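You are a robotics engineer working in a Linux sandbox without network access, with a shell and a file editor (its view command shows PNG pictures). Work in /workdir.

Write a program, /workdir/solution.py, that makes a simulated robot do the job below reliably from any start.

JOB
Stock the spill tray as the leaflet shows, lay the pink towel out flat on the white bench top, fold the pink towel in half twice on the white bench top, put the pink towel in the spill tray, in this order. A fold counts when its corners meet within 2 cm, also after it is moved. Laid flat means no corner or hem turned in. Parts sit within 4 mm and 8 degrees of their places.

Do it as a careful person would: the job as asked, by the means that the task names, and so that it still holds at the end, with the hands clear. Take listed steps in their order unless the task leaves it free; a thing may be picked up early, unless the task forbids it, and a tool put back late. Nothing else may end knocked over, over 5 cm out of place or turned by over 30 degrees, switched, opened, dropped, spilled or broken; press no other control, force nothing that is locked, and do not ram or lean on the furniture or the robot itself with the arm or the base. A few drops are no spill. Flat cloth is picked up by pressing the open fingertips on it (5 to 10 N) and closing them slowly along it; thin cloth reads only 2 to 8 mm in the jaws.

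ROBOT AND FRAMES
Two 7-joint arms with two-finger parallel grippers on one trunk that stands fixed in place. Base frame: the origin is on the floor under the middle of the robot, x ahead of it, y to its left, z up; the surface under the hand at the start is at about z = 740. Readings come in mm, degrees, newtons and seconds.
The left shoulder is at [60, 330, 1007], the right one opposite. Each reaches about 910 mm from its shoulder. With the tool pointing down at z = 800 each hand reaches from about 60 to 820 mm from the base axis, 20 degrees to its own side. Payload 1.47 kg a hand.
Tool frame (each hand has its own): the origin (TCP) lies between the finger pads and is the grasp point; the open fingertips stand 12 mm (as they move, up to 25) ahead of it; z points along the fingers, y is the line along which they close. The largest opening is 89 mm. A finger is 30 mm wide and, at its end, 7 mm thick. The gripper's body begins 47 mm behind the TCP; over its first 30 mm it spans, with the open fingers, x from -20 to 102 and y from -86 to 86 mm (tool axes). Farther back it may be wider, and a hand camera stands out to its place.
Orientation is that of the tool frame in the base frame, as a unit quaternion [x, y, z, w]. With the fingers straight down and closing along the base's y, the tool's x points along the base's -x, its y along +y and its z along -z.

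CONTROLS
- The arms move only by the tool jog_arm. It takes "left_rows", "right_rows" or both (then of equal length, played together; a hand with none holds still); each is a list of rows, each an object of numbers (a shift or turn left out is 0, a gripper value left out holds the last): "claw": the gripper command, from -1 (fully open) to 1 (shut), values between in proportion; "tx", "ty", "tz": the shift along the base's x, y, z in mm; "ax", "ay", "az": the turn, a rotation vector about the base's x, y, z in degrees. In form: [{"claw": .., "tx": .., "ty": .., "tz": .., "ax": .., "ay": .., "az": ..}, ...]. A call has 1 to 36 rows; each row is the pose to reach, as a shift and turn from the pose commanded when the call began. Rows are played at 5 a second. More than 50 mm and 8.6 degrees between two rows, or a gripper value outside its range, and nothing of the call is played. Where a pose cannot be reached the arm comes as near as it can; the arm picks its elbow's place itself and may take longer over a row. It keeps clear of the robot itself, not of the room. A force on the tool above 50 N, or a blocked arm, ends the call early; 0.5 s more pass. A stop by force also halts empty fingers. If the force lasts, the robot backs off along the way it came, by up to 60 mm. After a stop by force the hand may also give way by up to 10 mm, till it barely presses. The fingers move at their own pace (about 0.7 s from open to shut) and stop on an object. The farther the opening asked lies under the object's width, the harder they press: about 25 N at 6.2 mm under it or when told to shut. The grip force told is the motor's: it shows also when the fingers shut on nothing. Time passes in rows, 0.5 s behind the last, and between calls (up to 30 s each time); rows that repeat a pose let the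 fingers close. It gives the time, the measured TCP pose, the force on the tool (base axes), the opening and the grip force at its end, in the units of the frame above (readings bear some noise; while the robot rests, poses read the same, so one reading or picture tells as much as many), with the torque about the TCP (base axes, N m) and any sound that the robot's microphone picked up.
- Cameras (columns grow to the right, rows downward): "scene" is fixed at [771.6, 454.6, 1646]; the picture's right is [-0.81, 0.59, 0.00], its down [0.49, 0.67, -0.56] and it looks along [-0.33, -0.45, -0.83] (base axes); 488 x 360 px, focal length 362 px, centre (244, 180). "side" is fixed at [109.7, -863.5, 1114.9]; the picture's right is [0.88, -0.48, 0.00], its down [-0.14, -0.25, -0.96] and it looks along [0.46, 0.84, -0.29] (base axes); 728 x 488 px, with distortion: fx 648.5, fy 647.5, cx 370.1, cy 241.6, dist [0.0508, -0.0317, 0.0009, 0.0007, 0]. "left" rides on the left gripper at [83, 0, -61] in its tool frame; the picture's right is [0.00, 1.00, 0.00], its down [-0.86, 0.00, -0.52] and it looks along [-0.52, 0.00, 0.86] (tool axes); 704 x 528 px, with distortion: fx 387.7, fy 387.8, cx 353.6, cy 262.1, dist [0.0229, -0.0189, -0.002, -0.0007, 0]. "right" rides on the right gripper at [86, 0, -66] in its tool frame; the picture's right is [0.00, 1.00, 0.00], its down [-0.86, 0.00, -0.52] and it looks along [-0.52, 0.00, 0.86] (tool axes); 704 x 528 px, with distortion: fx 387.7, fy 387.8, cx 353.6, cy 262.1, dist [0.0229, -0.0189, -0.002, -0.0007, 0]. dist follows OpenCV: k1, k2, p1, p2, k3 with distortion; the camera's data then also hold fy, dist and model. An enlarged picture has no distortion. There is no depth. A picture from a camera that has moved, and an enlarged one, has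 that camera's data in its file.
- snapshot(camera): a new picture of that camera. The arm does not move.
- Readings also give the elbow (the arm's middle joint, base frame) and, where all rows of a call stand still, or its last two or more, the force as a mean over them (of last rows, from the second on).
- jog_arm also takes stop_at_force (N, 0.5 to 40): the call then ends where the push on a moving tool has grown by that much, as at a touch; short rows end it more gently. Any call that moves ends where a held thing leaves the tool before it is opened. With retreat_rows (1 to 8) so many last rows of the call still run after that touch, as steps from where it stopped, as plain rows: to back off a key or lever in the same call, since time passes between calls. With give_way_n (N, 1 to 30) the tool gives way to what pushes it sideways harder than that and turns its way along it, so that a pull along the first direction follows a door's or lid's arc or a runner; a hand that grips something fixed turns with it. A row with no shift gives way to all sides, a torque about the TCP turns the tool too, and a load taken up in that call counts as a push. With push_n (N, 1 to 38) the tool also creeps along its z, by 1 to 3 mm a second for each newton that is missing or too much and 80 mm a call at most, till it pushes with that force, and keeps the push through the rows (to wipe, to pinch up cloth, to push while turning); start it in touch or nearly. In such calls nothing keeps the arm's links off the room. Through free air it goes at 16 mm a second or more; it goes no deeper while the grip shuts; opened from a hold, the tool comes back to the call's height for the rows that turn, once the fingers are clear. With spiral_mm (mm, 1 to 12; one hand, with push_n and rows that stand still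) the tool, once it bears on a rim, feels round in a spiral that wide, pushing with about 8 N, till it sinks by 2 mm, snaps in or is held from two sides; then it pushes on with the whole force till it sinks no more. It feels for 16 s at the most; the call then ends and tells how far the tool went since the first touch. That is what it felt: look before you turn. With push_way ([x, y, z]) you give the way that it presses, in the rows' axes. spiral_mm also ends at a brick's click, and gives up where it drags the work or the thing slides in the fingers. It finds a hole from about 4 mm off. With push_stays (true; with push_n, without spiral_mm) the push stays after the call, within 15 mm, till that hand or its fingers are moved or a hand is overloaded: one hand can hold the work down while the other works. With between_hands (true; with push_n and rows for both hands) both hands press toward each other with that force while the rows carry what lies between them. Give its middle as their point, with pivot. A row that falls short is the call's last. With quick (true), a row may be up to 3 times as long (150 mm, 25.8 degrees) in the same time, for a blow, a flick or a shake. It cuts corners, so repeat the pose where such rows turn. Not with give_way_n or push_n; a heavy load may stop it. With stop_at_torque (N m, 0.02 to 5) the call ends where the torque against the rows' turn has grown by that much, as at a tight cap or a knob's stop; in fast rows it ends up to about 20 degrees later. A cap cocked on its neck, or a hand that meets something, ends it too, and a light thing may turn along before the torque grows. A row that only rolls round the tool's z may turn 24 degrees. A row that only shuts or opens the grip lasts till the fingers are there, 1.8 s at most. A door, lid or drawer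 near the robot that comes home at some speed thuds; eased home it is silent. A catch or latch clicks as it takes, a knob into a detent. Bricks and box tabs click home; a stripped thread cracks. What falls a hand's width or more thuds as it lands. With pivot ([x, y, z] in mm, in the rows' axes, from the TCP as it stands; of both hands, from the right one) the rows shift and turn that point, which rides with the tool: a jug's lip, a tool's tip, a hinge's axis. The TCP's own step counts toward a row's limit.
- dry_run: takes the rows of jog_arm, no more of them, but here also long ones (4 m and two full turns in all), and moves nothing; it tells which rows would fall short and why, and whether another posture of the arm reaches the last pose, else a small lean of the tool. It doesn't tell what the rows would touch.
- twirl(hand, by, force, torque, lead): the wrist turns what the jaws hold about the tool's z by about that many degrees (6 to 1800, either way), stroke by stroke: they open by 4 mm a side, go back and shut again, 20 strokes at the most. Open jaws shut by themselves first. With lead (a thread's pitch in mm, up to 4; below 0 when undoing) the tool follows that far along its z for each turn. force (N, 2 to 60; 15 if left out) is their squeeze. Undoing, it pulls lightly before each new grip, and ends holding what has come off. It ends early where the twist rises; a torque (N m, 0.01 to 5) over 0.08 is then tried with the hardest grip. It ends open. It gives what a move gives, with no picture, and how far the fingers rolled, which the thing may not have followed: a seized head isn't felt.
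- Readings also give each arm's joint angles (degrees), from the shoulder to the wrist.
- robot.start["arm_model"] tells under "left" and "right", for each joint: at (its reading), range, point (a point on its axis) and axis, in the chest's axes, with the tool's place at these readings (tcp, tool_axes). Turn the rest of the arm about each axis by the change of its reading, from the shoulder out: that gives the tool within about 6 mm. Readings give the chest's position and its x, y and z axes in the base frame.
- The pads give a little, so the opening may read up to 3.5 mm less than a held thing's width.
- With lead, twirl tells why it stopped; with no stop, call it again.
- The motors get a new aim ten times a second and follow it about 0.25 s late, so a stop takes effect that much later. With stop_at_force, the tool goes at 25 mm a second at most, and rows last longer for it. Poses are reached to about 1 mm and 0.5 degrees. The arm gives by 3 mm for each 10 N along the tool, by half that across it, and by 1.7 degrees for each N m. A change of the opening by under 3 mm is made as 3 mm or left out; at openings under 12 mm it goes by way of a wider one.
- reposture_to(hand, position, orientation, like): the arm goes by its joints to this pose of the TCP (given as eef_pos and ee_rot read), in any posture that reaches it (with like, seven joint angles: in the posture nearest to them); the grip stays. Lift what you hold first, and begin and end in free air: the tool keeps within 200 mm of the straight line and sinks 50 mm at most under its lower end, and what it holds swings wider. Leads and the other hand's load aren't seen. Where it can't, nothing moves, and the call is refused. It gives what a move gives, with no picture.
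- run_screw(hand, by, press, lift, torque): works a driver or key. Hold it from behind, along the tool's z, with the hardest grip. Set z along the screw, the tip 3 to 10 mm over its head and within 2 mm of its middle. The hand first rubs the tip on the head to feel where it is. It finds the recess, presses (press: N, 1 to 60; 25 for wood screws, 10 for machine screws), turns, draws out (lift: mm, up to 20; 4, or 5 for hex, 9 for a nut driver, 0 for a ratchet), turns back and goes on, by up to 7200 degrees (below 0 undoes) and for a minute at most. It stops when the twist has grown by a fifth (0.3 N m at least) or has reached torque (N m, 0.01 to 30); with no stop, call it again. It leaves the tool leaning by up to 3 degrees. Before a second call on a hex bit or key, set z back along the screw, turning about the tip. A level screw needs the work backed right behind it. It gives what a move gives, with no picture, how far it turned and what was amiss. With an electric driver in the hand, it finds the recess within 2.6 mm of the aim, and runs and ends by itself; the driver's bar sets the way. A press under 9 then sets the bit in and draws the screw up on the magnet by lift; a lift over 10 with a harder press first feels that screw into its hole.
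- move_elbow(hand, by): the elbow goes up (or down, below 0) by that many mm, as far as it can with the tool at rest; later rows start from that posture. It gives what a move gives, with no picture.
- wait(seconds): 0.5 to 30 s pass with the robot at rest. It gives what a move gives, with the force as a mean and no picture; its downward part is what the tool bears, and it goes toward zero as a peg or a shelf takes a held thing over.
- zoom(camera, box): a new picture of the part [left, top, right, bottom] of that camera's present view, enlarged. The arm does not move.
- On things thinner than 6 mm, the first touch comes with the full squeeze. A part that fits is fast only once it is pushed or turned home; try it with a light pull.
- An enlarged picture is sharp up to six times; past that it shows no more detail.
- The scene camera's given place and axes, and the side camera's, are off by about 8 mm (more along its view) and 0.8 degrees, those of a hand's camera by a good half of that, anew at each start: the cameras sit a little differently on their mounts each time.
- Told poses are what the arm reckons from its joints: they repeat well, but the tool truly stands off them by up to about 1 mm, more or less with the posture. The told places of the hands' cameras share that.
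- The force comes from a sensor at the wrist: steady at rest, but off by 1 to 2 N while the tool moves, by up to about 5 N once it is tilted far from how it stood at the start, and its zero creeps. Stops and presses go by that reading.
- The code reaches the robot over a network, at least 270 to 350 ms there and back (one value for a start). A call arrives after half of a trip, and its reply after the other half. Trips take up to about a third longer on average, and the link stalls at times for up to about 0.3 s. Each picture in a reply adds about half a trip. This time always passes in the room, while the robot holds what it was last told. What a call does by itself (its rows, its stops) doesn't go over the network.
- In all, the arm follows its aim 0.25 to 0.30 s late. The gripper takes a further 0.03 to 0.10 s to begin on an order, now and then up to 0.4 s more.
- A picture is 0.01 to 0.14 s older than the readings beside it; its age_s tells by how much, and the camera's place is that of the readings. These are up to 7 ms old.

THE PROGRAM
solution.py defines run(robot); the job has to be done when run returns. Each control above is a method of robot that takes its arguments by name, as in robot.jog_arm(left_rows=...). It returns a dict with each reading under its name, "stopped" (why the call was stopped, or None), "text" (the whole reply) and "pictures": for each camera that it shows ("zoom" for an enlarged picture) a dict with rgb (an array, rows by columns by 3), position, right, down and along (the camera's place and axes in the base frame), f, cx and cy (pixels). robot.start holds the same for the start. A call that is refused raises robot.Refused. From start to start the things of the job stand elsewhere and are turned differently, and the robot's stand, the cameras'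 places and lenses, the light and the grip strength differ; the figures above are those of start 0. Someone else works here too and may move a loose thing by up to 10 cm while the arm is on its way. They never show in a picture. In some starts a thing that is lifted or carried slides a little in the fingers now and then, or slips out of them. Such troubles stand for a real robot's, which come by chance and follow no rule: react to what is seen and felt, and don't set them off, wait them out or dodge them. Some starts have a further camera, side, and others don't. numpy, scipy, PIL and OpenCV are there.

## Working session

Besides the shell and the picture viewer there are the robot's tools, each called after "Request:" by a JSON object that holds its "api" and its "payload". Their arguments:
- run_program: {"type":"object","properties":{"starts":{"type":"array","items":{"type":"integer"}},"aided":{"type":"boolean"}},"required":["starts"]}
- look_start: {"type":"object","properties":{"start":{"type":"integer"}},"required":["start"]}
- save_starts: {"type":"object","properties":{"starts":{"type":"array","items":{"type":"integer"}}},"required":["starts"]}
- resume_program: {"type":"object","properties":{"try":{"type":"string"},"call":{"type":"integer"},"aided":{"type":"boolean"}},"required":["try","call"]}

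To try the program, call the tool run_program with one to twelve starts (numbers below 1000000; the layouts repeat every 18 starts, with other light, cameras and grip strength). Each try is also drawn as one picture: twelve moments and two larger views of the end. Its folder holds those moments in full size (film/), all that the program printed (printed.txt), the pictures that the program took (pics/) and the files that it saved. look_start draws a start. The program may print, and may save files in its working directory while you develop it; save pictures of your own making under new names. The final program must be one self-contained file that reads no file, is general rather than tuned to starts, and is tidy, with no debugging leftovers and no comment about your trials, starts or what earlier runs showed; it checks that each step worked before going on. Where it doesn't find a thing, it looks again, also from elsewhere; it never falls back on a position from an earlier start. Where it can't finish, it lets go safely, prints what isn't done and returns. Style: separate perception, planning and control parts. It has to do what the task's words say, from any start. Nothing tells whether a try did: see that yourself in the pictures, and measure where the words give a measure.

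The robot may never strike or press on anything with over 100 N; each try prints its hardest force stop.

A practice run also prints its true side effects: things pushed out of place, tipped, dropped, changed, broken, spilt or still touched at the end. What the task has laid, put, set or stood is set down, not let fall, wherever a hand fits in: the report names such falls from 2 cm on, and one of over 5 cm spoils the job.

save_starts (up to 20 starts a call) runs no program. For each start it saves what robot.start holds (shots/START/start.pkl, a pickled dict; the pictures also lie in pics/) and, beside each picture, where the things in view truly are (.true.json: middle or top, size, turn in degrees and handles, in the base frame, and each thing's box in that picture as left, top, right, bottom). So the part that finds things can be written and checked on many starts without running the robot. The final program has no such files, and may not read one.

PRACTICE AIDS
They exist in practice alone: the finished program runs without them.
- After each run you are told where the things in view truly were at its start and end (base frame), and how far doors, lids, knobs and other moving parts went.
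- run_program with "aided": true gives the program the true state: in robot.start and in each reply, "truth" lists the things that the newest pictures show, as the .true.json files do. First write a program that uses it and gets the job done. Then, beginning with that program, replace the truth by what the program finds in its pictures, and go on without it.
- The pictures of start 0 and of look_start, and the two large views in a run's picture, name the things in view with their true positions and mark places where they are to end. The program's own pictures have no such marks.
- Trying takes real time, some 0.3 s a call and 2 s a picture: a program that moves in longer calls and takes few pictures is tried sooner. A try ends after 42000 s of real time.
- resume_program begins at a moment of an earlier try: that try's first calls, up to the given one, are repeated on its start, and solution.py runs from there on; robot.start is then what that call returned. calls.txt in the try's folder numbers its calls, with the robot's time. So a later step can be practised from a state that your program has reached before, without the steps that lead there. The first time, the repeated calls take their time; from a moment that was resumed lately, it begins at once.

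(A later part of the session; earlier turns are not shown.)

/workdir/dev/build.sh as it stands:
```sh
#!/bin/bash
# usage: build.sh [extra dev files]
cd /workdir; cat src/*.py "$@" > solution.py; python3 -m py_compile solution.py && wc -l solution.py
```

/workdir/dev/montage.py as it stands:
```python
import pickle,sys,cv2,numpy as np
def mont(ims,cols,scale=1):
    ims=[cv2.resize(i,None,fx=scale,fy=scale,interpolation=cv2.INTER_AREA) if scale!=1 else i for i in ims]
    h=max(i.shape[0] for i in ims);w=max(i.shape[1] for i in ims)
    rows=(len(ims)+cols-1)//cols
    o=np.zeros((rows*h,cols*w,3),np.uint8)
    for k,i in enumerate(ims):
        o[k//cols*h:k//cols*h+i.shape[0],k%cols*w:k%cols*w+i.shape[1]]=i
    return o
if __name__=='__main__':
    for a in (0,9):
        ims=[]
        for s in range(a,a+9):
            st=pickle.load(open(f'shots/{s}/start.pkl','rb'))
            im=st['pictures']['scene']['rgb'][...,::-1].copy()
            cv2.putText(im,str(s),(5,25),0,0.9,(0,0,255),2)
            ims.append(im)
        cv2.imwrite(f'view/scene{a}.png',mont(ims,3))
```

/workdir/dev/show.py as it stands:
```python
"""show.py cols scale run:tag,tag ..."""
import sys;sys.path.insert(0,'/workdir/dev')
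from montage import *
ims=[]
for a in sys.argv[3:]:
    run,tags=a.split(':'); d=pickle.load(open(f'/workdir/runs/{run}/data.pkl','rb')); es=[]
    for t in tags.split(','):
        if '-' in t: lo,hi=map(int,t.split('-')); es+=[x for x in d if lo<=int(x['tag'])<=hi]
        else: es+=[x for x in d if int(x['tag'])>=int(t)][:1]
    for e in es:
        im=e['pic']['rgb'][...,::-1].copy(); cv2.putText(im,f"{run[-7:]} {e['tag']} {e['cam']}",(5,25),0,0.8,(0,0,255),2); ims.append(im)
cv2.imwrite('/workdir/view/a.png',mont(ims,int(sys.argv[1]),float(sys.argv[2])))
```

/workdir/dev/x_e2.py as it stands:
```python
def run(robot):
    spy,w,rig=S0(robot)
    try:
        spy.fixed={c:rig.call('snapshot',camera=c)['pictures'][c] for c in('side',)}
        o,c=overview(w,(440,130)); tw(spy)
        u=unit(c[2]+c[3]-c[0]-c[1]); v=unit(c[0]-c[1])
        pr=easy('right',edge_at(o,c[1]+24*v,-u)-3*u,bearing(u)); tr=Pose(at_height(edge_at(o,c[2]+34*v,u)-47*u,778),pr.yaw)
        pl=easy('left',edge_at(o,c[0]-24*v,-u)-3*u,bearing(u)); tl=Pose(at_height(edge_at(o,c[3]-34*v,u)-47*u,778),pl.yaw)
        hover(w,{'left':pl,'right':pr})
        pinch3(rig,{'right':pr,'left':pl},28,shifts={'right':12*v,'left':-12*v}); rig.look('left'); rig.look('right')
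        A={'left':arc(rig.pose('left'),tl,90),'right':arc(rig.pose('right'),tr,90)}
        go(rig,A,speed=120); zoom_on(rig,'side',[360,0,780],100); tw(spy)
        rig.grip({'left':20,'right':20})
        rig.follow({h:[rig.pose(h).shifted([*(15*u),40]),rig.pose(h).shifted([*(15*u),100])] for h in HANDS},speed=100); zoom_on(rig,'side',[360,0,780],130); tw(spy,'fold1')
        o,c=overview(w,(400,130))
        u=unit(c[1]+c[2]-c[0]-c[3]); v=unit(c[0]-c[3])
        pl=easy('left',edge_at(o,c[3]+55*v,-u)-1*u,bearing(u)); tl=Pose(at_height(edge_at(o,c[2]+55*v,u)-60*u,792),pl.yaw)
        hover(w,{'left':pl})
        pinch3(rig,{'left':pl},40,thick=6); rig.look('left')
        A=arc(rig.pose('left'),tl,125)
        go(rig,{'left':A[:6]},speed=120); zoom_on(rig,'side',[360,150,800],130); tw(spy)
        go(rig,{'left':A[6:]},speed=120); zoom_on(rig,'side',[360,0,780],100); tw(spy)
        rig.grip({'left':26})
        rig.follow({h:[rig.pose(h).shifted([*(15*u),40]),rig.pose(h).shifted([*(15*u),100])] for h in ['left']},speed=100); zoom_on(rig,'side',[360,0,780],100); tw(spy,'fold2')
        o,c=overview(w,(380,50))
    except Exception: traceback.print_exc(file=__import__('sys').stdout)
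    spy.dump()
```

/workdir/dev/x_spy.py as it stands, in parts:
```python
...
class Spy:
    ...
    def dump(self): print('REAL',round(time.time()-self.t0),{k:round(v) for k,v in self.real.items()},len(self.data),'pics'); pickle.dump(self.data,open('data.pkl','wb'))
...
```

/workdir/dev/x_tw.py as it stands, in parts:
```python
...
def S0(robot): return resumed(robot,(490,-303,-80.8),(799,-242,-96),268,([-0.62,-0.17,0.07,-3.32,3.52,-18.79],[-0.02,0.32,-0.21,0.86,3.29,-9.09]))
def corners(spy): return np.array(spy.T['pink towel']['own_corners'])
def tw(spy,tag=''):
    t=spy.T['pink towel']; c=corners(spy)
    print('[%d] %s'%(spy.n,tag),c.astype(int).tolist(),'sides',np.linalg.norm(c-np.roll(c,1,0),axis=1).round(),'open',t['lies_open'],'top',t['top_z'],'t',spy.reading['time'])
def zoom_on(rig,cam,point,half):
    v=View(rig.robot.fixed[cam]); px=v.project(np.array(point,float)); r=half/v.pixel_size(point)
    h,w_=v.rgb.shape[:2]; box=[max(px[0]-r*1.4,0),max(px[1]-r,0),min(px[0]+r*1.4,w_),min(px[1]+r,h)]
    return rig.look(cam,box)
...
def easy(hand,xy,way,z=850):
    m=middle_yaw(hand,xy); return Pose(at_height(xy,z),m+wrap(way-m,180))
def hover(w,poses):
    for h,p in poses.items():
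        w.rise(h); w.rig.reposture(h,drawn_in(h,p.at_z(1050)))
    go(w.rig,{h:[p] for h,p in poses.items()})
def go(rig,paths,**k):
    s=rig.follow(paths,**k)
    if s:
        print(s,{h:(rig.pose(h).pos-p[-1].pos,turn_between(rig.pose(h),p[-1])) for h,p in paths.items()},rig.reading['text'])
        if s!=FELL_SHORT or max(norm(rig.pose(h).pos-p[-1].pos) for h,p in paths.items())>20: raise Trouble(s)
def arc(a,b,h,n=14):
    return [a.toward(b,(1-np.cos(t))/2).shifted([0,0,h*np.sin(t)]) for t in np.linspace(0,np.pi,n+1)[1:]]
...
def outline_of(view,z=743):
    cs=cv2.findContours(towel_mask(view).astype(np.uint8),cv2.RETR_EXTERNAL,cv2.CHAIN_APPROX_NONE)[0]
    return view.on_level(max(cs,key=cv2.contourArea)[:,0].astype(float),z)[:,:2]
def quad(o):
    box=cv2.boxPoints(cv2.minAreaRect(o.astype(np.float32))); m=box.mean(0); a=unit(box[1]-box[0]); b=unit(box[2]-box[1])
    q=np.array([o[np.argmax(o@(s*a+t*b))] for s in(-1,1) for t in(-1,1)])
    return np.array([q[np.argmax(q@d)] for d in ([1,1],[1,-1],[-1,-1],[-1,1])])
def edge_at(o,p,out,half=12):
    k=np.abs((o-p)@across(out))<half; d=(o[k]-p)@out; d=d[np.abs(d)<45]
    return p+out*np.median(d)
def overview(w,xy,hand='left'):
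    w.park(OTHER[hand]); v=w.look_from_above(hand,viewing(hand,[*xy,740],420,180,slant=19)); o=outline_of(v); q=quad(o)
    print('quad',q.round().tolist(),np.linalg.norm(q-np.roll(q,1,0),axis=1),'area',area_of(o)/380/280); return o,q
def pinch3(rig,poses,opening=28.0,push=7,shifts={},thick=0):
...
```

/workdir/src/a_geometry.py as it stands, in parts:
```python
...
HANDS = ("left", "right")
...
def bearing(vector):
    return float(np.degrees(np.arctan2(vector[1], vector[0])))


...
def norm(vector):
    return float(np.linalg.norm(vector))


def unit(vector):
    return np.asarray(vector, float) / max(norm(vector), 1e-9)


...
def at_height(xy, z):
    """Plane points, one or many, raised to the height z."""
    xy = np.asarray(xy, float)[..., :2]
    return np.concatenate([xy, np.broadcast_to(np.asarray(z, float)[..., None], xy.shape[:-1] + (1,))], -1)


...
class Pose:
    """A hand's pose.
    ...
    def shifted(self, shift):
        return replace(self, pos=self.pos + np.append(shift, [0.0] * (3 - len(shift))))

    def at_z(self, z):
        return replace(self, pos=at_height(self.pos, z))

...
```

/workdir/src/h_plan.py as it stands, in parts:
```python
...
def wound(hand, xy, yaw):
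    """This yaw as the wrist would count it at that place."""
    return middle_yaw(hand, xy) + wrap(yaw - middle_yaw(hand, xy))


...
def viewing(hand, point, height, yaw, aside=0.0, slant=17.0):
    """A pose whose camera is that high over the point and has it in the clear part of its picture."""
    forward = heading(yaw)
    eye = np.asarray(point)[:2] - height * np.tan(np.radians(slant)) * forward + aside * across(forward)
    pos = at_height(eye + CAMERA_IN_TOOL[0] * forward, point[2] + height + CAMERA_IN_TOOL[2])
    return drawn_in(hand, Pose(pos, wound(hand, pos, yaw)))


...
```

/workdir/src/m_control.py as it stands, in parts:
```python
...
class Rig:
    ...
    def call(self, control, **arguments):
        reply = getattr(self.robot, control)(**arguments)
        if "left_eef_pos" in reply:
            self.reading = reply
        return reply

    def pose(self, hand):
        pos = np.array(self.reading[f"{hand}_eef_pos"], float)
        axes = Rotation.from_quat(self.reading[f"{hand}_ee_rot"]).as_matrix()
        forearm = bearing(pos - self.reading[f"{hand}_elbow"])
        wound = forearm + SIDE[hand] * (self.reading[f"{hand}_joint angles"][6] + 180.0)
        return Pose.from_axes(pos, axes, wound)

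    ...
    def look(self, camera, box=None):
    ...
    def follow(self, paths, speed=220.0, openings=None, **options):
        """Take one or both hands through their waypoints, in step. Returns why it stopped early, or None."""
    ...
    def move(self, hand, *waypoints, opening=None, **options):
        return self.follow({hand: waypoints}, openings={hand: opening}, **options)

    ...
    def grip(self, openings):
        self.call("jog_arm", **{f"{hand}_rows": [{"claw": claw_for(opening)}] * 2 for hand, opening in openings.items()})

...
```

```bash
cd /workdir; R=$(ls runs | tail -1); echo $R; cat runs/$R/log.txt | cut -c1-220; python3 dev/show.py 4 0.5 $R:2-100
```

```text
014_start0
VARIANT 44 29 14 1
pinch right [583.9, -18.0, 768.0] 4.4 24.8 [-0.4, 4.3, 6.9] None
pinch left [576.5, 290.7, 767.7] 4.0 24.9 [0.8, -4.0, 6.6] None
  lifted the arm fell short [[581, -28, 760], [571, 293, 759]] [(4.4, 25.0, array([-0.3,  5.7,  0. ])), (4.0, 25.5, array([ 0.1, -5.8, -0.2]))]
[13]  [[577, 321, 743], [587, -49, 747], [313, -52, 745], [304, 317, 745]] sides [273. 370. 274. 369.] open 0.98 top 749.0 t 480.9
VARIANT 44 18 14 0
pinch right [313.4, -27.1, 768.9] 7.7 13.7 [0.7, 8.0, 6.1] None
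pinch left [306.7, 297.1, 767.5] 7.7 12.1 [-0.1, -10.0, 5.8] None
  lifted None [[312, -31, 774], [305, 300, 781]] [(4.0, 24.6, array([-0.1,  6.6, -0.1])), (6.4, 9.5, array([ 0.2, -6.5,  0. ]))]
[21]  [[572, 326, 743], [581, -48, 747], [306, -43, 744], [301, 324, 743]] sides [271. 374. 275. 367.] open 0.98 top 749.0 t 501.4
VARIANT 60 37 14 1
pinch right [582.6, -3.8, 768.0] 4.4 25.0 [-0.6, 6.2, 6.6] None
pinch left [578.0, 282.9, 768.2] 7.7 13.9 [0.4, -7.4, 6.8] None
  lifted the arm fell short [[580, -13, 760], [570, 287, 760]] [(4.0, 25.1, array([-0.6,  7.6, -0.3])), (7.3, 13.8, array([ 0. , -7.8, -0.2]))]
[29]  [[578, 335, 743], [590, -31, 746], [317, -43, 744], [307, 330, 743]] sides [271. 366. 273. 373.] open 0.98 top 750.0 t 518.5
VARIANT 36 25 14 0
pinch right [316.9, -11.4, 768.0] 4.0 25.0 [-1.3, 7.8, 6.5] None
pinch left [309.2, 302.3, 767.5] 4.0 24.2 [1.3, -8.3, 5.6] None
  lifted None [[316, -19, 761], [307, 310, 761]] [(4.0, 24.4, array([-0.2, 10.4,  0.3])), (4.0, 24.9, array([  0.4, -10.3,   0.2]))]
[37]  [[572, 337, 743], [583, -32, 747], [310, -38, 745], [301, 329, 744]] sides [271. 369. 273. 367.] open 0.98 top 750.0 t 534.8
VARIANT 44 29 14 0
pinch right [309.4, -5.4, 767.6] 4.0 24.8 [-0.6, 1.9, 7.2] None
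pinch left [303.2, 298.7, 767.9] 4.0 25.2 [0.2, -1.2, 7.1] None
  lifted None [[310, -13, 761], [302, 308, 763]] [(4.0, 25.2, array([-0.1,  3.4,  0.1])), (4.0, 25.1, array([ 0.5, -3.8,  0. ]))]
[45]  [[569, 338, 743], [578, -33, 747], [304, -36, 745], [298, 330, 744]] sides [271. 371. 274. 366.] open 0.99 top 750.0 t 549.4
VARIANT 44 18 14 1
pinch right [580.3, -6.2, 768.0] 7.3 11.5 [-0.7, 7.6, 7.0] None
pinch left [575.0, 312.7, 768.8] 6.4 20.0 [1.0, -9.2, 7.0] None
  lifted the arm fell short [[575, -9, 774], [569, 314, 775]] [(7.3, 11.7, array([-0.4,  9. ,  0. ])), (5.9, 19.1, array([ 0.1, -8.9,  0.2]))]
[53]  [[576, 335, 749], [583, -31, 748], [309, -40, 744], [303, 335, 744]] sides [273. 366. 274. 375.] open 0.99 top 749.0 t 570.2
VARIANT 52 24 18 0
pinch right [312.9, -9.1, 767.7] 10.3 23.2 [-0.5, 8.6, 7.2] None
pinch left [308.4, 308.6, 767.6] 10.8 23.7 [-0.4, -8.9, 7.3] None
  lifted None [[310, -11, 774], [303, 310, 774]] [(10.3, 22.8, array([-0.4,  9.9,  0.1])), (11.2, 23.6, array([  0.4, -10. ,   0.2]))]
[61]  [[570, 338, 749], [575, -33, 749], [299, -33, 744], [296, 338, 743]] sides [274. 371. 276. 371.] open 0.99 top 749.0 t 585.7
VARIANT 52 24 18 1
pinch right [574.3, -3.0, 767.8] 9.9 23.0 [-0.6, 5.2, 7.1] None
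pinch left [570.4, 310.1, 767.8] 9.7 24.1 [0.7, -6.1, 6.5] None
  lifted the arm fell short [[572, -6, 771], [568, 311, 773]] [(9.9, 23.1, array([-0.2,  5.7,  0.3])), (9.2, 22.7, array([ 0. , -5.8, -0.2]))]
[69]  [[578, 340, 743], [581, -32, 743], [306, -33, 744], [303, 342, 743]] sides [275. 372. 275. 375.] open 1.0 top 749.0 t 600.9
REAL 624 {'snapshot': 1, 'jog_arm': 597, 'reposture_to': 3, 'zoom': 23} 9 pics
```

View /workdir/view/a.png

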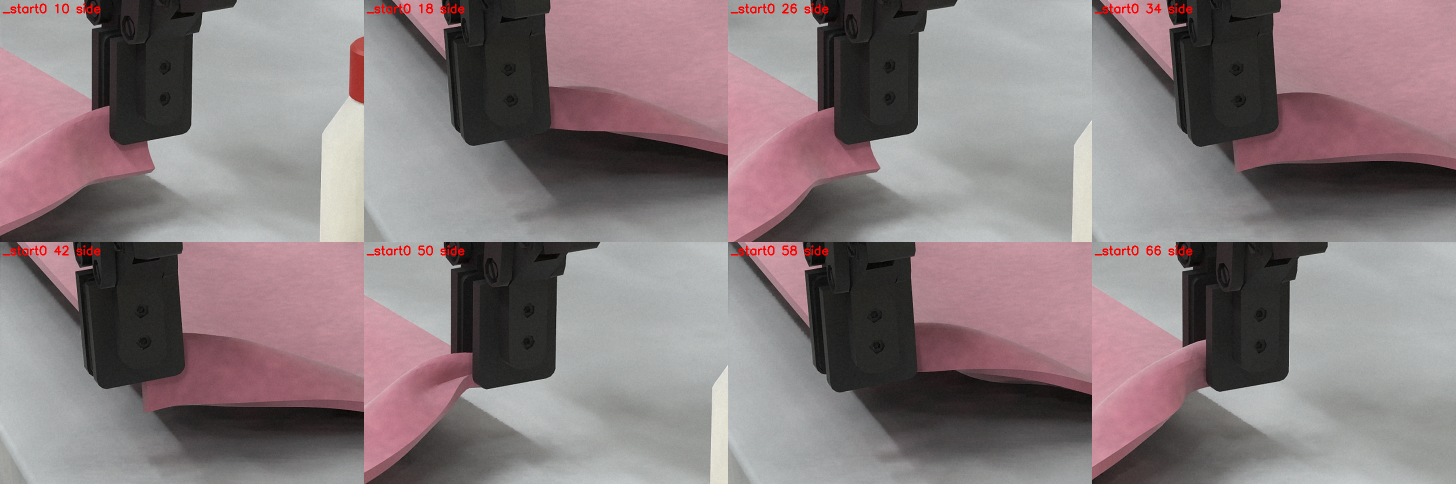

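```bash
cd /workdir; python3 - <<'E'
s=open('dev/x_e2.py').read()
s=s.replace("c[1]+24*v,-u)-3*u","c[1]+24*v,-u)-1*u").replace("c[0]-24*v,-u)-3*u","c[0]-24*v,-u)-1*u")
s=s.replace(",28,shifts={'right':12*v,'left':-12*v}); rig.look('left'); rig.look('right')",",46)")
s=s.replace("-47*u,778","-49*u,778").replace("{'left':20,'right':20}","{'left':24,'right':24}")
s=s.replace("pinch3(rig,{'left':pl},40,thick=6); rig.look('left')","pinch3(rig,{'left':pl},60,thick=6); rig.look('left')").replace("c[3]+55*v,-u)-1*u","c[3]+55*v,-u)+1*u")
s=s.replace("rig.grip({'left':26})","rig.grip({'left':36})")
open('dev/x_e2.py','w').write(s)
s=open('dev/x_tw.py').read()
s=s.replace(",rig.reading['text'])",",{a:b for a,b in rig.reading.items() if 'reach' in a or 'joint a' in a})")
open('dev/x_tw.py','w').write(s)
E
dev/build.sh dev/x_spy.py dev/x_tw.py dev/x_e2.py
```

```text
1366 solution.py
```

Request:
{"api": "resume_program", "payload": {"try": "010_start0", "call": 236, "aided": true}}

```text
start 0: the program ran to its end; ended at 542 s after 36 calls; force stops 0; side effects: none; picture: runs/015_start0/film.png
truly, at the start (base frame, mm): spill tray middle [490.0, -303.0, 756.0], turned -81.0 degrees; disinfectant bottle middle [702.0, 285.0, 796.0], turned -88.0 degrees; absorbent shaker middle [304.0, 374.0, 785.0], turned -3.0 degrees; glove pack middle [615.0, 338.0, 782.0], turned 157.0 degrees; waste bag roll middle [610.0, 0.0, 787.0], turned -9.0 degrees; wipe pack middle [514.0, 270.0, 777.0], turned 22.0 degrees; pink towel middle [468.0, 81.0, 760.0], its own corners [[483.0, 97.0, 743.0], [551.0, -11.0, 743.0], [387.0, -33.0, 743.0], [435.0, 246.0, 743.0]], 34% lying open; white bench top top [628.0, -30.0, 740.0], turned -90.0 degrees; spill tray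 top [456.0, -308.0, 744.0], turned -81.0 degrees; leaflet middle [799.0, -242.0, 873.0], turned -96.0 degrees
truly, at the end (base frame, mm): spill tray middle [490.0, -303.0, 756.0], turned -81.0 degrees; disinfectant bottle middle [572.0, -193.0, 800.0], turned 117.0 degrees; absorbent shaker middle [580.0, -245.0, 789.0], turned -163.0 degrees; glove pack middle [588.0, -295.0, 786.0], turned -81.0 degrees; waste bag roll middle [595.0, -337.0, 791.0], turned -135.0 degrees; wipe pack middle [602.0, -382.0, 781.0], turned -170.0 degrees; pink towel middle [363.0, 13.0, 755.0], its own corners [[343.0, -114.0, 743.0], [348.0, -53.0, 752.0], [302.0, -51.0, 743.0], [303.0, -85.0, 761.0]], 25% lying open; white bench top top [628.0, -30.0, 740.0], turned -90.0 degrees; spill tray top [456.0, -308.0, 744.0], turned -81.0 degrees
```

```bash
cd /workdir; R=$(ls runs | tail -1); echo $R; cat runs/$R/log.txt | cut -c1-320; python3 dev/show.py 4 0.6 $R:8-100
```

```text
015_start0
quad [[569.0, 324.0], [580.0, -54.0], [304.0, -53.0], [299.0, 316.0]] [270.2 377.9 275.7 368.9] area 0.9476841998612647
[6]  [[570, 324, 743], [581, -52, 744], [312, -49, 753], [305, 313, 750]] sides [265. 376. 269. 362.] open 0.96 top 753.0 t 464.4
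pinch right [585.2, -21.9, 767.9] 7.7 6.8 [0.1, 7.8, 7.0] None
pinch left [576.7, 294.1, 768.1] 7.3 11.1 [0.2, -7.2, 7.1] None
[13]  [[355, 294, 746], [360, -35, 748], [311, -50, 743], [302, 314, 745]] sides [ 57. 329.  51. 364.] open 0.44 top 762.0 t 489.7
[16] fold1 [[352, 315, 756], [356, -53, 758], [308, -49, 744], [299, 314, 745]] sides [ 54. 368.  50. 363.] open 0.44 top 764.0 t 495.6
quad [[418.0, 325.0], [426.0, -60.0], [314.0, -60.0], [297.0, 315.0]] [121.2 385.2 112.1 374.5] area 0.43913676196940205
pinch left [353.3, 321.5, 771.1] 8.8 24.8 [-0.9, -0.7, 7.7] None
[28]  [[359, 191, 902], [361, -50, 758], [311, -49, 744], [344, 198, 843]] sides [ 61. 281.  52. 268.] open 0.29 top 902.0 t 525.8
[30]  [[368, -7, 796], [357, -51, 756], [311, -49, 743], [352, 9, 769]] sides [35. 60. 48. 76.] open 0.19 top 796.0 t 530.4
[33] fold2 [[343, -114, 743], [348, -53, 752], [302, -51, 743], [303, -85, 761]] sides [53. 62. 47. 38.] open 0.25 top 777.0 t 534.6
quad [[420.0, 106.0], [423.0, -99.0], [291.0, -92.0], [290.0, 110.0]] [129.7 204.4 132.4 202. ] area 0.27584269692330105
REAL 269 {'snapshot': 8, 'jog_arm': 240, 'reposture_to': 9, 'zoom': 12} 10 pics
```

View /workdir/view/a.png

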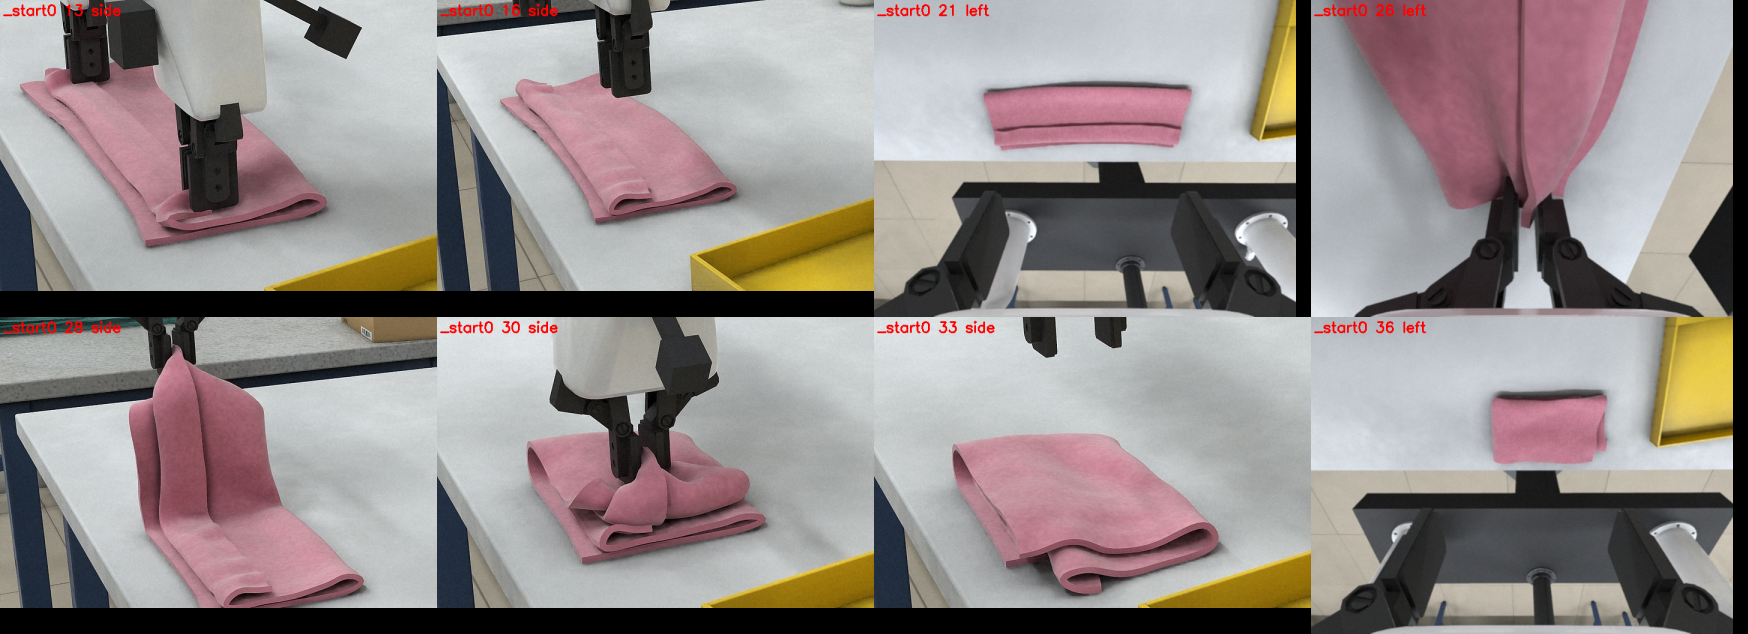

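```bash
cd /workdir; cat > dev/x_e2.py <<'E'
def run(robot):
    spy,w,rig=S0(robot)
    try:
        spy.fixed={c:rig.call('snapshot',camera=c)['pictures'][c] for c in('side',)}
        o,c=overview(w,(440,130)); tw(spy)
        u=-unit(c[2]+c[3]-c[0]-c[1]); v=unit(c[0]-c[1])
        pr=easy('right',edge_at(o,c[2]+18*v,-u)+14*u,bearing(v)); pl=easy('left',edge_at(o,c[3]-18*v,-u)+14*u,bearing(v))
        hover(w,{'left':pl,'right':pr})
        pinch3(rig,{'right':pr,'left':pl},40); tw(spy); zoom_on(rig,'side',rig.pose('right').pos-[0,0,15],45)
        c2=corners(spy)[:,:2]; sh=(c2[0]+c2[1]-c[0]-c[1])/2
        tr=Pose(at_height(edge_at(o,c[1]+18*v,u)+sh-30*u,780),pr.yaw,-15*u); tl=Pose(at_height(edge_at(o,c[0]-18*v,u)+sh-30*u,780),pl.yaw,-15*u)
        A={'left':arc(rig.pose('left'),tl,90),'right':arc(rig.pose('right'),tr,90)}
        go(rig,A,speed=120); zoom_on(rig,'side',rig.pose('right').pos-[30,0,15],70); tw(spy); print(tr,tl)
        rig.grip({'left':26,'right':26}); zoom_on(rig,'side',rig.pose('right').pos-[30,0,15],70); tw(spy)
        rig.follow({h:[rig.pose(h).shifted([*(25*u),40]),rig.pose(h).shifted([*(25*u),100])] for h in HANDS},speed=100); zoom_on(rig,'side',[520,30,770],100); tw(spy,'fold1')
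        o,c=overview(w,(500,130))
        u=-unit(c[1]+c[2]-c[0]-c[3]); v=unit(c[0]-c[3])
        pl=easy('left',edge_at(o,c[1]-55*v,-u)+16*u,bearing(v))
        hover(w,{'left':pl})
        pinch3(rig,{'left':pl},48,thick=6); rig.look('left'); tw(spy)
        c2=corners(spy)[:,:2]; sh=(c2[0]-c[0])@u*u
        tl=Pose(at_height(edge_at(o,c[0]-55*v,u)+sh-30*u,792),pl.yaw,-35*u); print(tl)
        A=arc(rig.pose('left'),tl,125)
        go(rig,{'left':A[:6]},speed=120); zoom_on(rig,'side',[520,100,820],130); tw(spy)
        go(rig,{'left':A[6:]},speed=120); zoom_on(rig,'scene' if 0 else 'side',[520,260,780],100); tw(spy)
        rig.grip({'left':30})
        rig.follow({h:[rig.pose(h).shifted([*(40*u),40]),rig.pose(h).shifted([*(40*u),100])] for h in ['left']},speed=100); zoom_on(rig,'side',[520,240,760],80); tw(spy,'fold2')
        o,c=overview(w,(500,230))
    except Exception: traceback.print_exc(file=__import__('sys').stdout)
    spy.dump()
E
dev/build.sh dev/x_spy.py dev/x_tw.py dev/x_e2.py
```

```text
1369 solution.py
```

Request:
{"api": "resume_program", "payload": {"try": "010_start0", "call": 236, "aided": true}}

```text
start 0: the program ran to its end; ended at 537 s after 38 calls; force stops 0; side effects: none; picture: runs/016_start0/film.png
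truly, at the start (base frame, mm): spill tray middle [490.0, -303.0, 756.0], turned -81.0 degrees; disinfectant bottle middle [702.0, 285.0, 796.0], turned -88.0 degrees; absorbent shaker middle [304.0, 374.0, 785.0], turned -3.0 degrees; glove pack middle [615.0, 338.0, 782.0], turned 157.0 degrees; waste bag roll middle [610.0, 0.0, 787.0], turned -9.0 degrees; wipe pack middle [514.0, 270.0, 777.0], turned 22.0 degrees; pink towel middle [468.0, 81.0, 760.0], its own corners [[483.0, 97.0, 743.0], [551.0, -11.0, 743.0], [387.0, -33.0, 743.0], [435.0, 246.0, 743.0]], 34% lying open; white bench top top [628.0, -30.0, 740.0], turned -90.0 degrees; spill tray top [456.0, -308.0, 744.0], turned -81.0 degrees; leaflet middle [799.0, -242.0, 873.0], turned -96.0 degrees
truly, at the end (base frame, mm): spill tray middle [490.0, -303.0, 756.0], turned -81.0 degrees; disinfectant bottle middle [572.0, -193.0, 800.0], turned 117.0 degrees; absorbent shaker middle [580.0, -245.0, 789.0], turned -163.0 degrees; glove pack middle [588.0, -295.0, 786.0], turned -81.0 degrees; waste bag roll middle [595.0, -337.0, 791.0], turned -135.0 degrees; wipe pack middle [602.0, -382.0, 781.0], turned -170.0 degrees; pink towel middle [508.0, 205.0, 753.0], its own corners [[564.0, 305.0, 743.0], [562.0, 272.0, 761.0], [566.0, 305.0, 758.0], [571.0, 305.0, 752.0]], 27% lying open; white bench top top [628.0, -30.0, 740.0], turned -90.0 degrees; spill tray top [456.0, -308.0, 744.0], turned -81.0 degrees
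```

```bash
cd /workdir; R=$(ls runs | tail -1); echo $R; cat runs/$R/log.txt | cut -c1-320; python3 dev/show.py 4 0.6 $R:8-100
```

```text
016_start0
quad [[568.0, 325.0], [579.0, -54.0], [303.0, -52.0], [298.0, 315.0]] [270.1 379.2 276.  368. ] area 0.9476330690263997
[6]  [[570, 324, 743], [581, -52, 744], [312, -49, 753], [305, 313, 750]] sides [265. 376. 269. 362.] open 0.96 top 753.0 t 464.4
pinch right [323.5, -32.6, 767.8] 4.4 25.0 [1.6, 0.1, 7.2] None
pinch left [319.8, 297.4, 767.7] 5.9 10.2 [-0.1, 0.4, 7.4] None
[11]  [[567, 324, 743], [572, -54, 744], [324, -47, 745], [318, 314, 746]] sides [249. 378. 248. 361.] open 0.95 top 756.0 t 483.3
[14]  [[565, 323, 743], [565, -54, 744], [542, -54, 755], [531, 322, 759]] sides [ 38. 377.  25. 376.] open 0.5 top 769.0 t 488.6
Pose(pos=array([549.7, -36.9, 780. ]), yaw=-88.3888692137379, lean=array([-15. ,  -0.2])) Pose(pos=array([538. , 306.1, 780. ]), yaw=91.6111307862621, lean=array([-15. ,  -0.2]))
[16]  [[561, 322, 743], [566, -54, 744], [559, -50, 777], [544, 311, 787]] sides [ 48. 376.  34. 361.] open 0.5 top 787.0 t 491.6
[18] fold1 [[562, 322, 743], [566, -54, 743], [573, -54, 749], [567, 323, 756]] sides [ 14. 376.   9. 377.] open 0.5 top 758.0 t 494.2
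quad [[564.0, 328.0], [570.0, -58.0], [430.0, -59.0], [424.0, 320.0]] [140.7 385.7 139.8 378.9] area 0.504272415766332
pinch left [515.8, -43.9, 771.0] 6.4 13.4 [0.3, 0.8, 7.0] None
[28]  [[564, 305, 743], [559, -65, 752], [563, -70, 762], [569, 305, 756]] sides [ 14. 370.  12. 375.] open 0.5 top 762.0 t 519.8
Pose(pos=array([510. , 272.6, 792. ]), yaw=183.13665894362833, lean=array([  0.5, -35. ]))
[30]  [[564, 305, 743], [559, 66, 872], [564, 54, 879], [569, 305, 756]] sides [ 14. 272.  15. 280.] open 0.35 top 892.0 t 523.6
[32]  [[564, 305, 743], [559, 266, 771], [568, 258, 785], [570, 305, 755]] sides [13. 48. 18. 56.] open 0.27 top 810.0 t 528.2
[35] fold2 [[564, 305, 743], [562, 272, 761], [566, 305, 758], [571, 305, 752]] sides [11. 38. 33.  8.] open 0.27 top 795.0 t 532.3
quad [[567.0, 305.0], [574.0, 101.0], [432.0, 115.0], [425.0, 302.0]] [141.9 204.7 143.1 186.5] area 0.26664370547553906
REAL 213 {'snapshot': 6, 'jog_arm': 186, 'reposture_to': 8, 'zoom': 12} 12 pics
```

View /workdir/view/a.png

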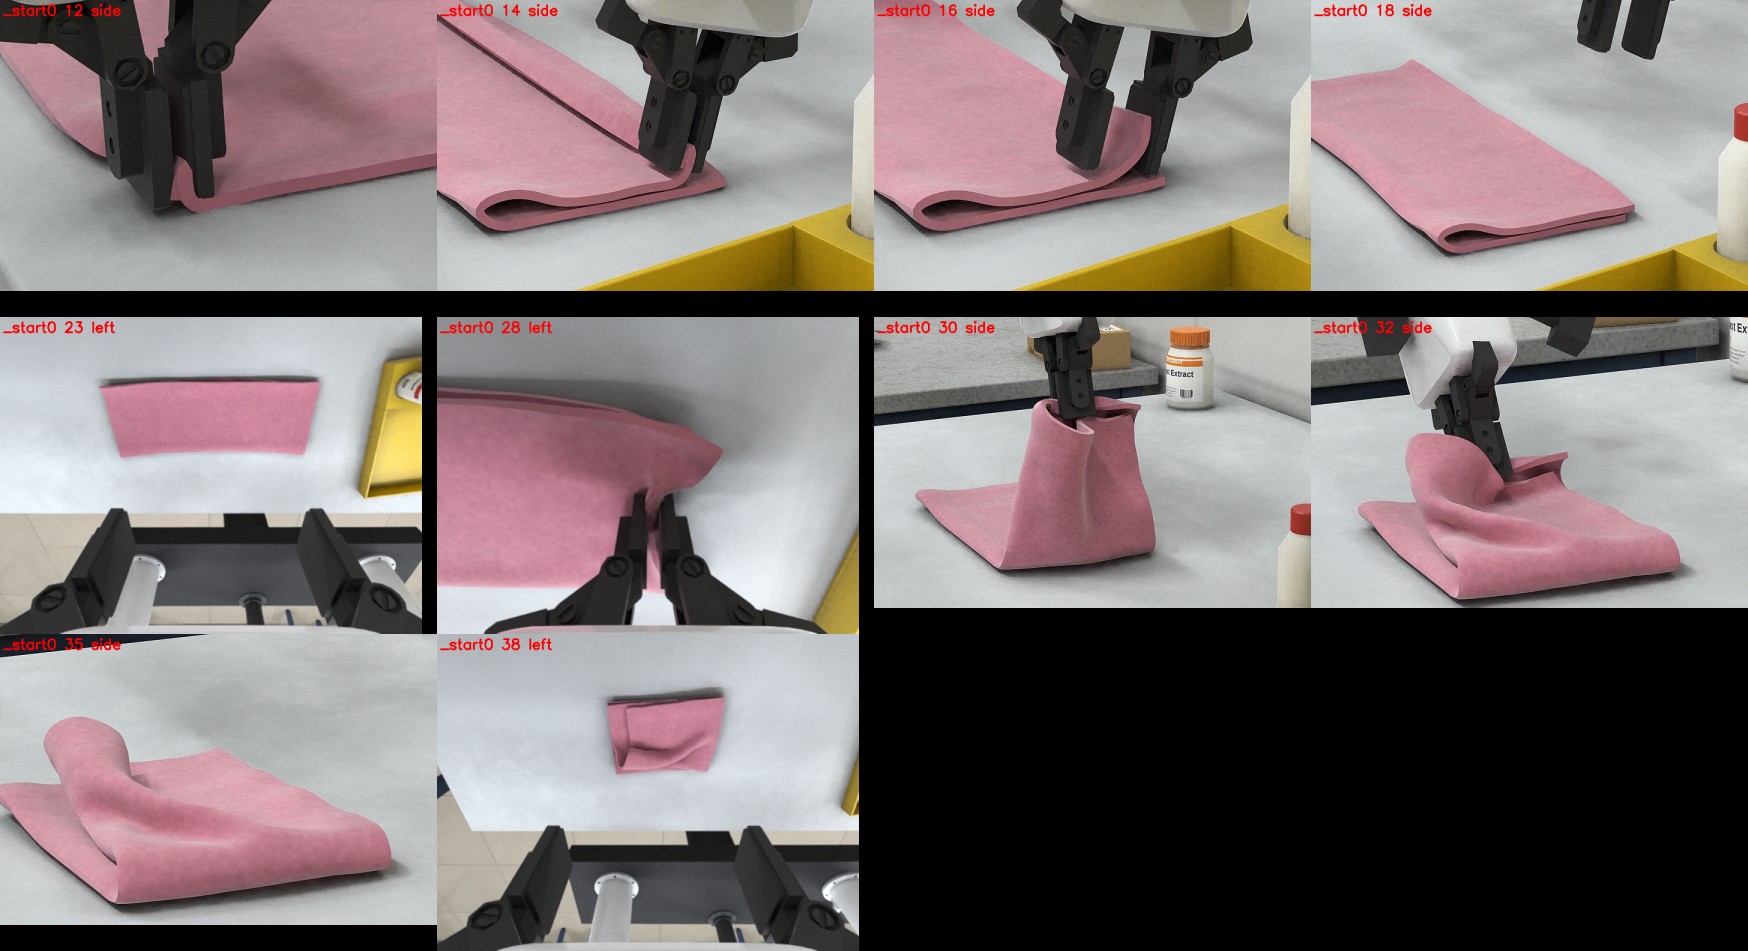

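```bash
cd /workdir; cat > dev/x_e4.py <<'E'
def spread4(spy):
    c=corners(spy); print('  corners rel',(c-c[0]).astype(int).tolist(),'max',max(norm((a-b)[:2]) for a in c for b in c))
def run(robot):
    spy,w,rig=S0(robot)
    try:
        spy.fixed={c:rig.call('snapshot',camera=c)['pictures'][c] for c in('side',)}
        o=outline_of(rig.look('left')); c=quad(o)
        u=-unit(c[1]+c[2]-c[0]-c[3]); v=unit(c[0]-c[3])
        if VAR=='C':
            m=c.mean(0)+15*v
            pl=easy('left',m,bearing(v)); hover(w,{'left':pl}); pinch3(rig,{'left':pl},76,thick=6); zoom_on(rig,'side',[*m,770],80); tw(spy)
            p=rig.pose('left')
            go(rig,{'left':[p.at_z(960)]},speed=100); zoom_on(rig,'side',[*m,860],130); tw(spy)
            go(rig,{'left':[p.shifted(110*u).at_z(960),p.shifted(100*u).at_z(935),p.shifted(-40*u).at_z(810),replace(p.shifted(-90*u).at_z(778),lean=30*u)]},speed=100); zoom_on(rig,'side',[*m,780],100); tw(spy)
            rig.grip({'left':44}); back=-u
        else:
            side,inset,op,way,short,lean={'A':(58,1,50,u,62,40),'B':(20,14,44,v,28,30),'D':(26,3,60,u,62,40)}[VAR]
            pl=easy('left',edge_at(o,c[1]-side*v,-u)+inset*u,bearing(way))
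            if way is u: pl=replace(pl,yaw=wound('left',pl.pos,bearing(-u)))
            hover(w,{'left':pl})
            pinch3(rig,{'left':pl},op,thick=6); zoom_on(rig,'side',rig.pose('left').pos,60); tw(spy)
            c2=corners(spy)[:,:2]; sh=(c2[0]-c[0])@u*u
            tl=Pose(at_height(edge_at(o,c[0]-side*v,u)+sh-short*u,792),pl.yaw,-lean*u); print(tl)
            A=arc(rig.pose('left'),tl,125)
            go(rig,{'left':A[:7]},speed=120); zoom_on(rig,'side',[520,100,820],130); tw(spy)
            go(rig,{'left':A[7:]},speed=120); zoom_on(rig,'side',[520,240,780],100); tw(spy)
            rig.grip({'left':30}); back=u
        rig.follow({h:[rig.pose(h).shifted([*(40*back),40]),rig.pose(h).shifted([*(40*back),100])] for h in ['left']},speed=100); tw(spy,'fold2'); spread4(spy)
        m=spy.T['pink towel']['centre']; zoom_on(rig,'side',m,80)
        rig.move('left',viewing('left',m,260,270,slant=19)); rig.look('left')
    except Exception: traceback.print_exc(file=__import__('sys').stdout)
    spy.dump()
E
cat > dev/var.sh <<'E'
#!/bin/bash
cd /workdir; echo "VAR='$2'" > dev/x_var.py; dev/build.sh dev/x_spy.py dev/x_tw.py dev/x_var.py dev/$1.py
E
chmod +x dev/var.sh; dev/var.sh x_e4 A; sed -n 257,260p runs/016_start0/calls.txt
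```

```text
1372 solution.py
257 501.8 s jog_arm
258 504.9 s jog_arm
259 505.3 s snapshot
260 507.0 s reposture_to
```

Request:
{"api": "resume_program", "payload": {"try": "016_start0", "call": 258, "aided": true}}

```text
start 0: the program ran to its end; ended at 533 s after 16 calls; force stops 0; side effects: none; picture: runs/017_start0/film.png
truly, at the start (base frame, mm): spill tray middle [490.0, -303.0, 756.0], turned -81.0 degrees; disinfectant bottle middle [702.0, 285.0, 796.0], turned -88.0 degrees; absorbent shaker middle [304.0, 374.0, 785.0], turned -3.0 degrees; glove pack middle [615.0, 338.0, 782.0], turned 157.0 degrees; waste bag roll middle [610.0, 0.0, 787.0], turned -9.0 degrees; wipe pack middle [514.0, 270.0, 777.0], turned 22.0 degrees; pink towel middle [468.0, 81.0, 760.0], its own corners [[483.0, 97.0, 743.0], [551.0, -11.0, 743.0], [387.0, -33.0, 743.0], [435.0, 246.0, 743.0]], 34% lying open; white bench top top [628.0, -30.0, 740.0], turned -90.0 degrees; spill tray top [456.0, -308.0, 744.0], turned -81.0 degrees; leaflet middle [799.0, -242.0, 873.0], turned -96.0 degrees
truly, at the end (base frame, mm): spill tray middle [490.0, -303.0, 756.0], turned -81.0 degrees; disinfectant bottle middle [572.0, -193.0, 800.0], turned 117.0 degrees; absorbent shaker middle [580.0, -245.0, 789.0], turned -163.0 degrees; glove pack middle [588.0, -295.0, 786.0], turned -81.0 degrees; waste bag roll middle [595.0, -337.0, 791.0], turned -135.0 degrees; wipe pack middle [602.0, -382.0, 781.0], turned -170.0 degrees; pink towel middle [506.0, 226.0, 752.0], its own corners [[564.0, 320.0, 743.0], [564.0, 308.0, 762.0], [563.0, 323.0, 756.0], [571.0, 321.0, 752.0]], 26% lying open; white bench top top [628.0, -30.0, 740.0], turned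 -90.0 degrees; spill tray top [456.0, -308.0, 744.0], turned -81.0 degrees
```

```bash
cd /workdir; dev/var.sh x_e4 B
```

```text
1372 solution.py
```

Request:
{"api": "resume_program", "payload": {"try": "016_start0", "call": 258, "aided": true}}

```text
start 0: the program ran to its end; ended at 536 s after 16 calls; force stops 0; side effects: none; picture: runs/018_start0/film.png
truly, at the start (base frame, mm): spill tray middle [490.0, -303.0, 756.0], turned -81.0 degrees; disinfectant bottle middle [702.0, 285.0, 796.0], turned -88.0 degrees; absorbent shaker middle [304.0, 374.0, 785.0], turned -3.0 degrees; glove pack middle [615.0, 338.0, 782.0], turned 157.0 degrees; waste bag roll middle [610.0, 0.0, 787.0], turned -9.0 degrees; wipe pack middle [514.0, 270.0, 777.0], turned 22.0 degrees; pink towel middle [468.0, 81.0, 760.0], its own corners [[483.0, 97.0, 743.0], [551.0, -11.0, 743.0], [387.0, -33.0, 743.0], [435.0, 246.0, 743.0]], 34% lying open; white bench top top [628.0, -30.0, 740.0], turned -90.0 degrees; spill tray top [456.0, -308.0, 744.0], turned -81.0 degrees; leaflet middle [799.0, -242.0, 873.0], turned -96.0 degrees
truly, at the end (base frame, mm): spill tray middle [490.0, -303.0, 756.0], turned -81.0 degrees; disinfectant bottle middle [572.0, -193.0, 800.0], turned 117.0 degrees; absorbent shaker middle [580.0, -245.0, 789.0], turned -163.0 degrees; glove pack middle [588.0, -295.0, 786.0], turned -81.0 degrees; waste bag roll middle [595.0, -337.0, 791.0], turned -135.0 degrees; wipe pack middle [602.0, -382.0, 781.0], turned -170.0 degrees; pink towel middle [522.0, 183.0, 751.0], its own corners [[571.0, 305.0, 743.0], [644.0, 101.0, 743.0], [549.0, 305.0, 755.0], [576.0, 305.0, 756.0]], 36% lying open; white bench top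 top [628.0, -30.0, 740.0], turned -90.0 degrees; spill tray top [456.0, -308.0, 744.0], turned -81.0 degrees
```

```bash
cd /workdir; dev/var.sh x_e4 C
```

```text
1372 solution.py
```

Request:
{"api": "resume_program", "payload": {"try": "016_start0", "call": 258, "aided": true}}

```text
start 0: the program ran to its end; ended at 535 s after 16 calls; force stops 0; side effects: none; picture: runs/019_start0/film.png
truly, at the start (base frame, mm): spill tray middle [490.0, -303.0, 756.0], turned -81.0 degrees; disinfectant bottle middle [702.0, 285.0, 796.0], turned -88.0 degrees; absorbent shaker middle [304.0, 374.0, 785.0], turned -3.0 degrees; glove pack middle [615.0, 338.0, 782.0], turned 157.0 degrees; waste bag roll middle [610.0, 0.0, 787.0], turned -9.0 degrees; wipe pack middle [514.0, 270.0, 777.0], turned 22.0 degrees; pink towel middle [468.0, 81.0, 760.0], its own corners [[483.0, 97.0, 743.0], [551.0, -11.0, 743.0], [387.0, -33.0, 743.0], [435.0, 246.0, 743.0]], 34% lying open; white bench top top [628.0, -30.0, 740.0], turned -90.0 degrees; spill tray top [456.0, -308.0, 744.0], turned -81.0 degrees; leaflet middle [799.0, -242.0, 873.0], turned -96.0 degrees
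truly, at the end (base frame, mm): spill tray middle [490.0, -303.0, 756.0], turned -81.0 degrees; disinfectant bottle middle [572.0, -193.0, 800.0], turned 117.0 degrees; absorbent shaker middle [580.0, -245.0, 789.0], turned -163.0 degrees; glove pack middle [588.0, -295.0, 786.0], turned -81.0 degrees; waste bag roll middle [595.0, -337.0, 791.0], turned -135.0 degrees; wipe pack middle [602.0, -382.0, 781.0], turned -170.0 degrees; pink towel middle [516.0, 110.0, 754.0], its own corners [[575.0, 208.0, 746.0], [570.0, 203.0, 743.0], [570.0, 191.0, 743.0], [575.0, 210.0, 766.0]], 25% lying open; white bench top top [628.0, -30.0, 740.0], turned -90.0 degrees; spill tray top [456.0, -308.0, 744.0], turned -81.0 degrees
```

```bash
cd /workdir; A=""; for R in $(ls runs | tail -3); do echo $R; cat runs/$R/log.txt | cut -c1-320; A="$A $R:3-100"; done; python3 dev/show.py 5 0.5 $A
```

```text
017_start0
pinch left [514.8, -59.3, 770.8] 9.9 22.8 [1.6, 0.2, 6.3] None
[7]  [[565, 318, 743], [550, -56, 744], [552, -58, 756], [570, 319, 756]] sides [ 14. 374.  12. 377.] open 0.48 top 761.0 t 517.4
Pose(pos=array([506.7, 252.9, 792. ]), yaw=270.94156424471356, lean=array([  0.7, -40. ]))
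[9]  [[565, 318, 743], [514, 75, 839], [525, 72, 845], [570, 319, 756]] sides [ 14. 266.  13. 266.] open 0.32 top 889.0 t 521.6
[11]  [[565, 318, 743], [530, 214, 764], [538, 218, 769], [570, 319, 756]] sides [ 14. 112.  10. 107.] open 0.26 top 790.0 t 525.8
[13] fold2 [[564, 320, 743], [564, 308, 762], [563, 323, 756], [571, 321, 752]] sides [11. 22. 16.  9.] open 0.26 top 777.0 t 529.9
  corners rel [[0, 0, 0], [0, -12, 19], [-1, 3, 13], [7, 1, 9]] max 15.033296378372908
REAL 97 {'snapshot': 3, 'reposture_to': 2, 'jog_arm': 83, 'zoom': 9} 7 pics
018_start0
pinch left [551.9, -46.9, 770.9] 7.9 21.0 [0.0, 1.2, 6.7] None
[7]  [[571, 305, 743], [571, -65, 744], [572, -46, 761], [576, 305, 756]] sides [ 14. 370.  26. 351.] open 0.51 top 761.0 t 519.0
Pose(pos=array([544.3, 274.1, 792. ]), yaw=183.268514594134, lean=array([  0.5, -30. ]))
[9]  [[571, 305, 743], [599, -29, 756], [567, 114, 895], [576, 305, 756]] sides [ 14. 335. 202. 236.] open 0.41 top 895.0 t 523.2
[11]  [[571, 305, 743], [644, 101, 743], [566, 272, 786], [576, 305, 756]] sides [ 14. 217. 193.  46.] open 0.36 top 786.0 t 527.4
[13] fold2 [[571, 305, 743], [644, 101, 743], [549, 305, 755], [576, 305, 756]] sides [ 14. 217. 225.  27.] open 0.36 top 777.0 t 531.7
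  corners rel [[0, 0, 0], [73, -204, 0], [-22, 0, 12], [5, 0, 13]] max 225.03555274667156
REAL 78 {'snapshot': 3, 'reposture_to': 2, 'jog_arm': 66, 'zoom': 7} 7 pics
019_start0
pinch left [514.5, 133.0, 773.4] 10.3 23.4 [1.5, -0.2, 6.1] None
[7]  [[566, 288, 743], [571, -22, 743], [578, -22, 750], [571, 288, 756]] sides [ 14. 310.  10. 310.] open 0.41 top 782.0 t 516.8
the arm fell short {'left': (array([-2.7,  2. , -5.4]), 0.5122635864644773)} {'left_joint angles': [24.5, 4.9, -1.3, 113.2, 0.3, 61.8, 26.3], 'right_joint angles': [-27.0, -30.7, -0.8, 123.4, -0.5, 87.3, -7.6]}
[9]  [[571, 130, 776], [567, 122, 762], [562, 111, 772], [568, 169, 780]] sides [39. 17. 16. 59.] open 0.08 top 957.0 t 520.1
[11]  [[575, 207, 746], [569, 202, 743], [569, 190, 743], [575, 210, 766]] sides [20.  8. 12. 31.] open 0.23 top 782.0 t 525.9
[13] fold2 [[575, 208, 746], [570, 203, 743], [570, 191, 743], [575, 210, 766]] sides [20.  8. 12. 30.] open 0.25 top 774.0 t 530.3
  corners rel [[0, 0, 0], [-5, -5, -3], [-5, -17, -3], [0, 2, 20]] max 19.6468827043885
REAL 124 {'snapshot': 3, 'reposture_to': 1, 'jog_arm': 110, 'zoom': 10} 7 pics
```

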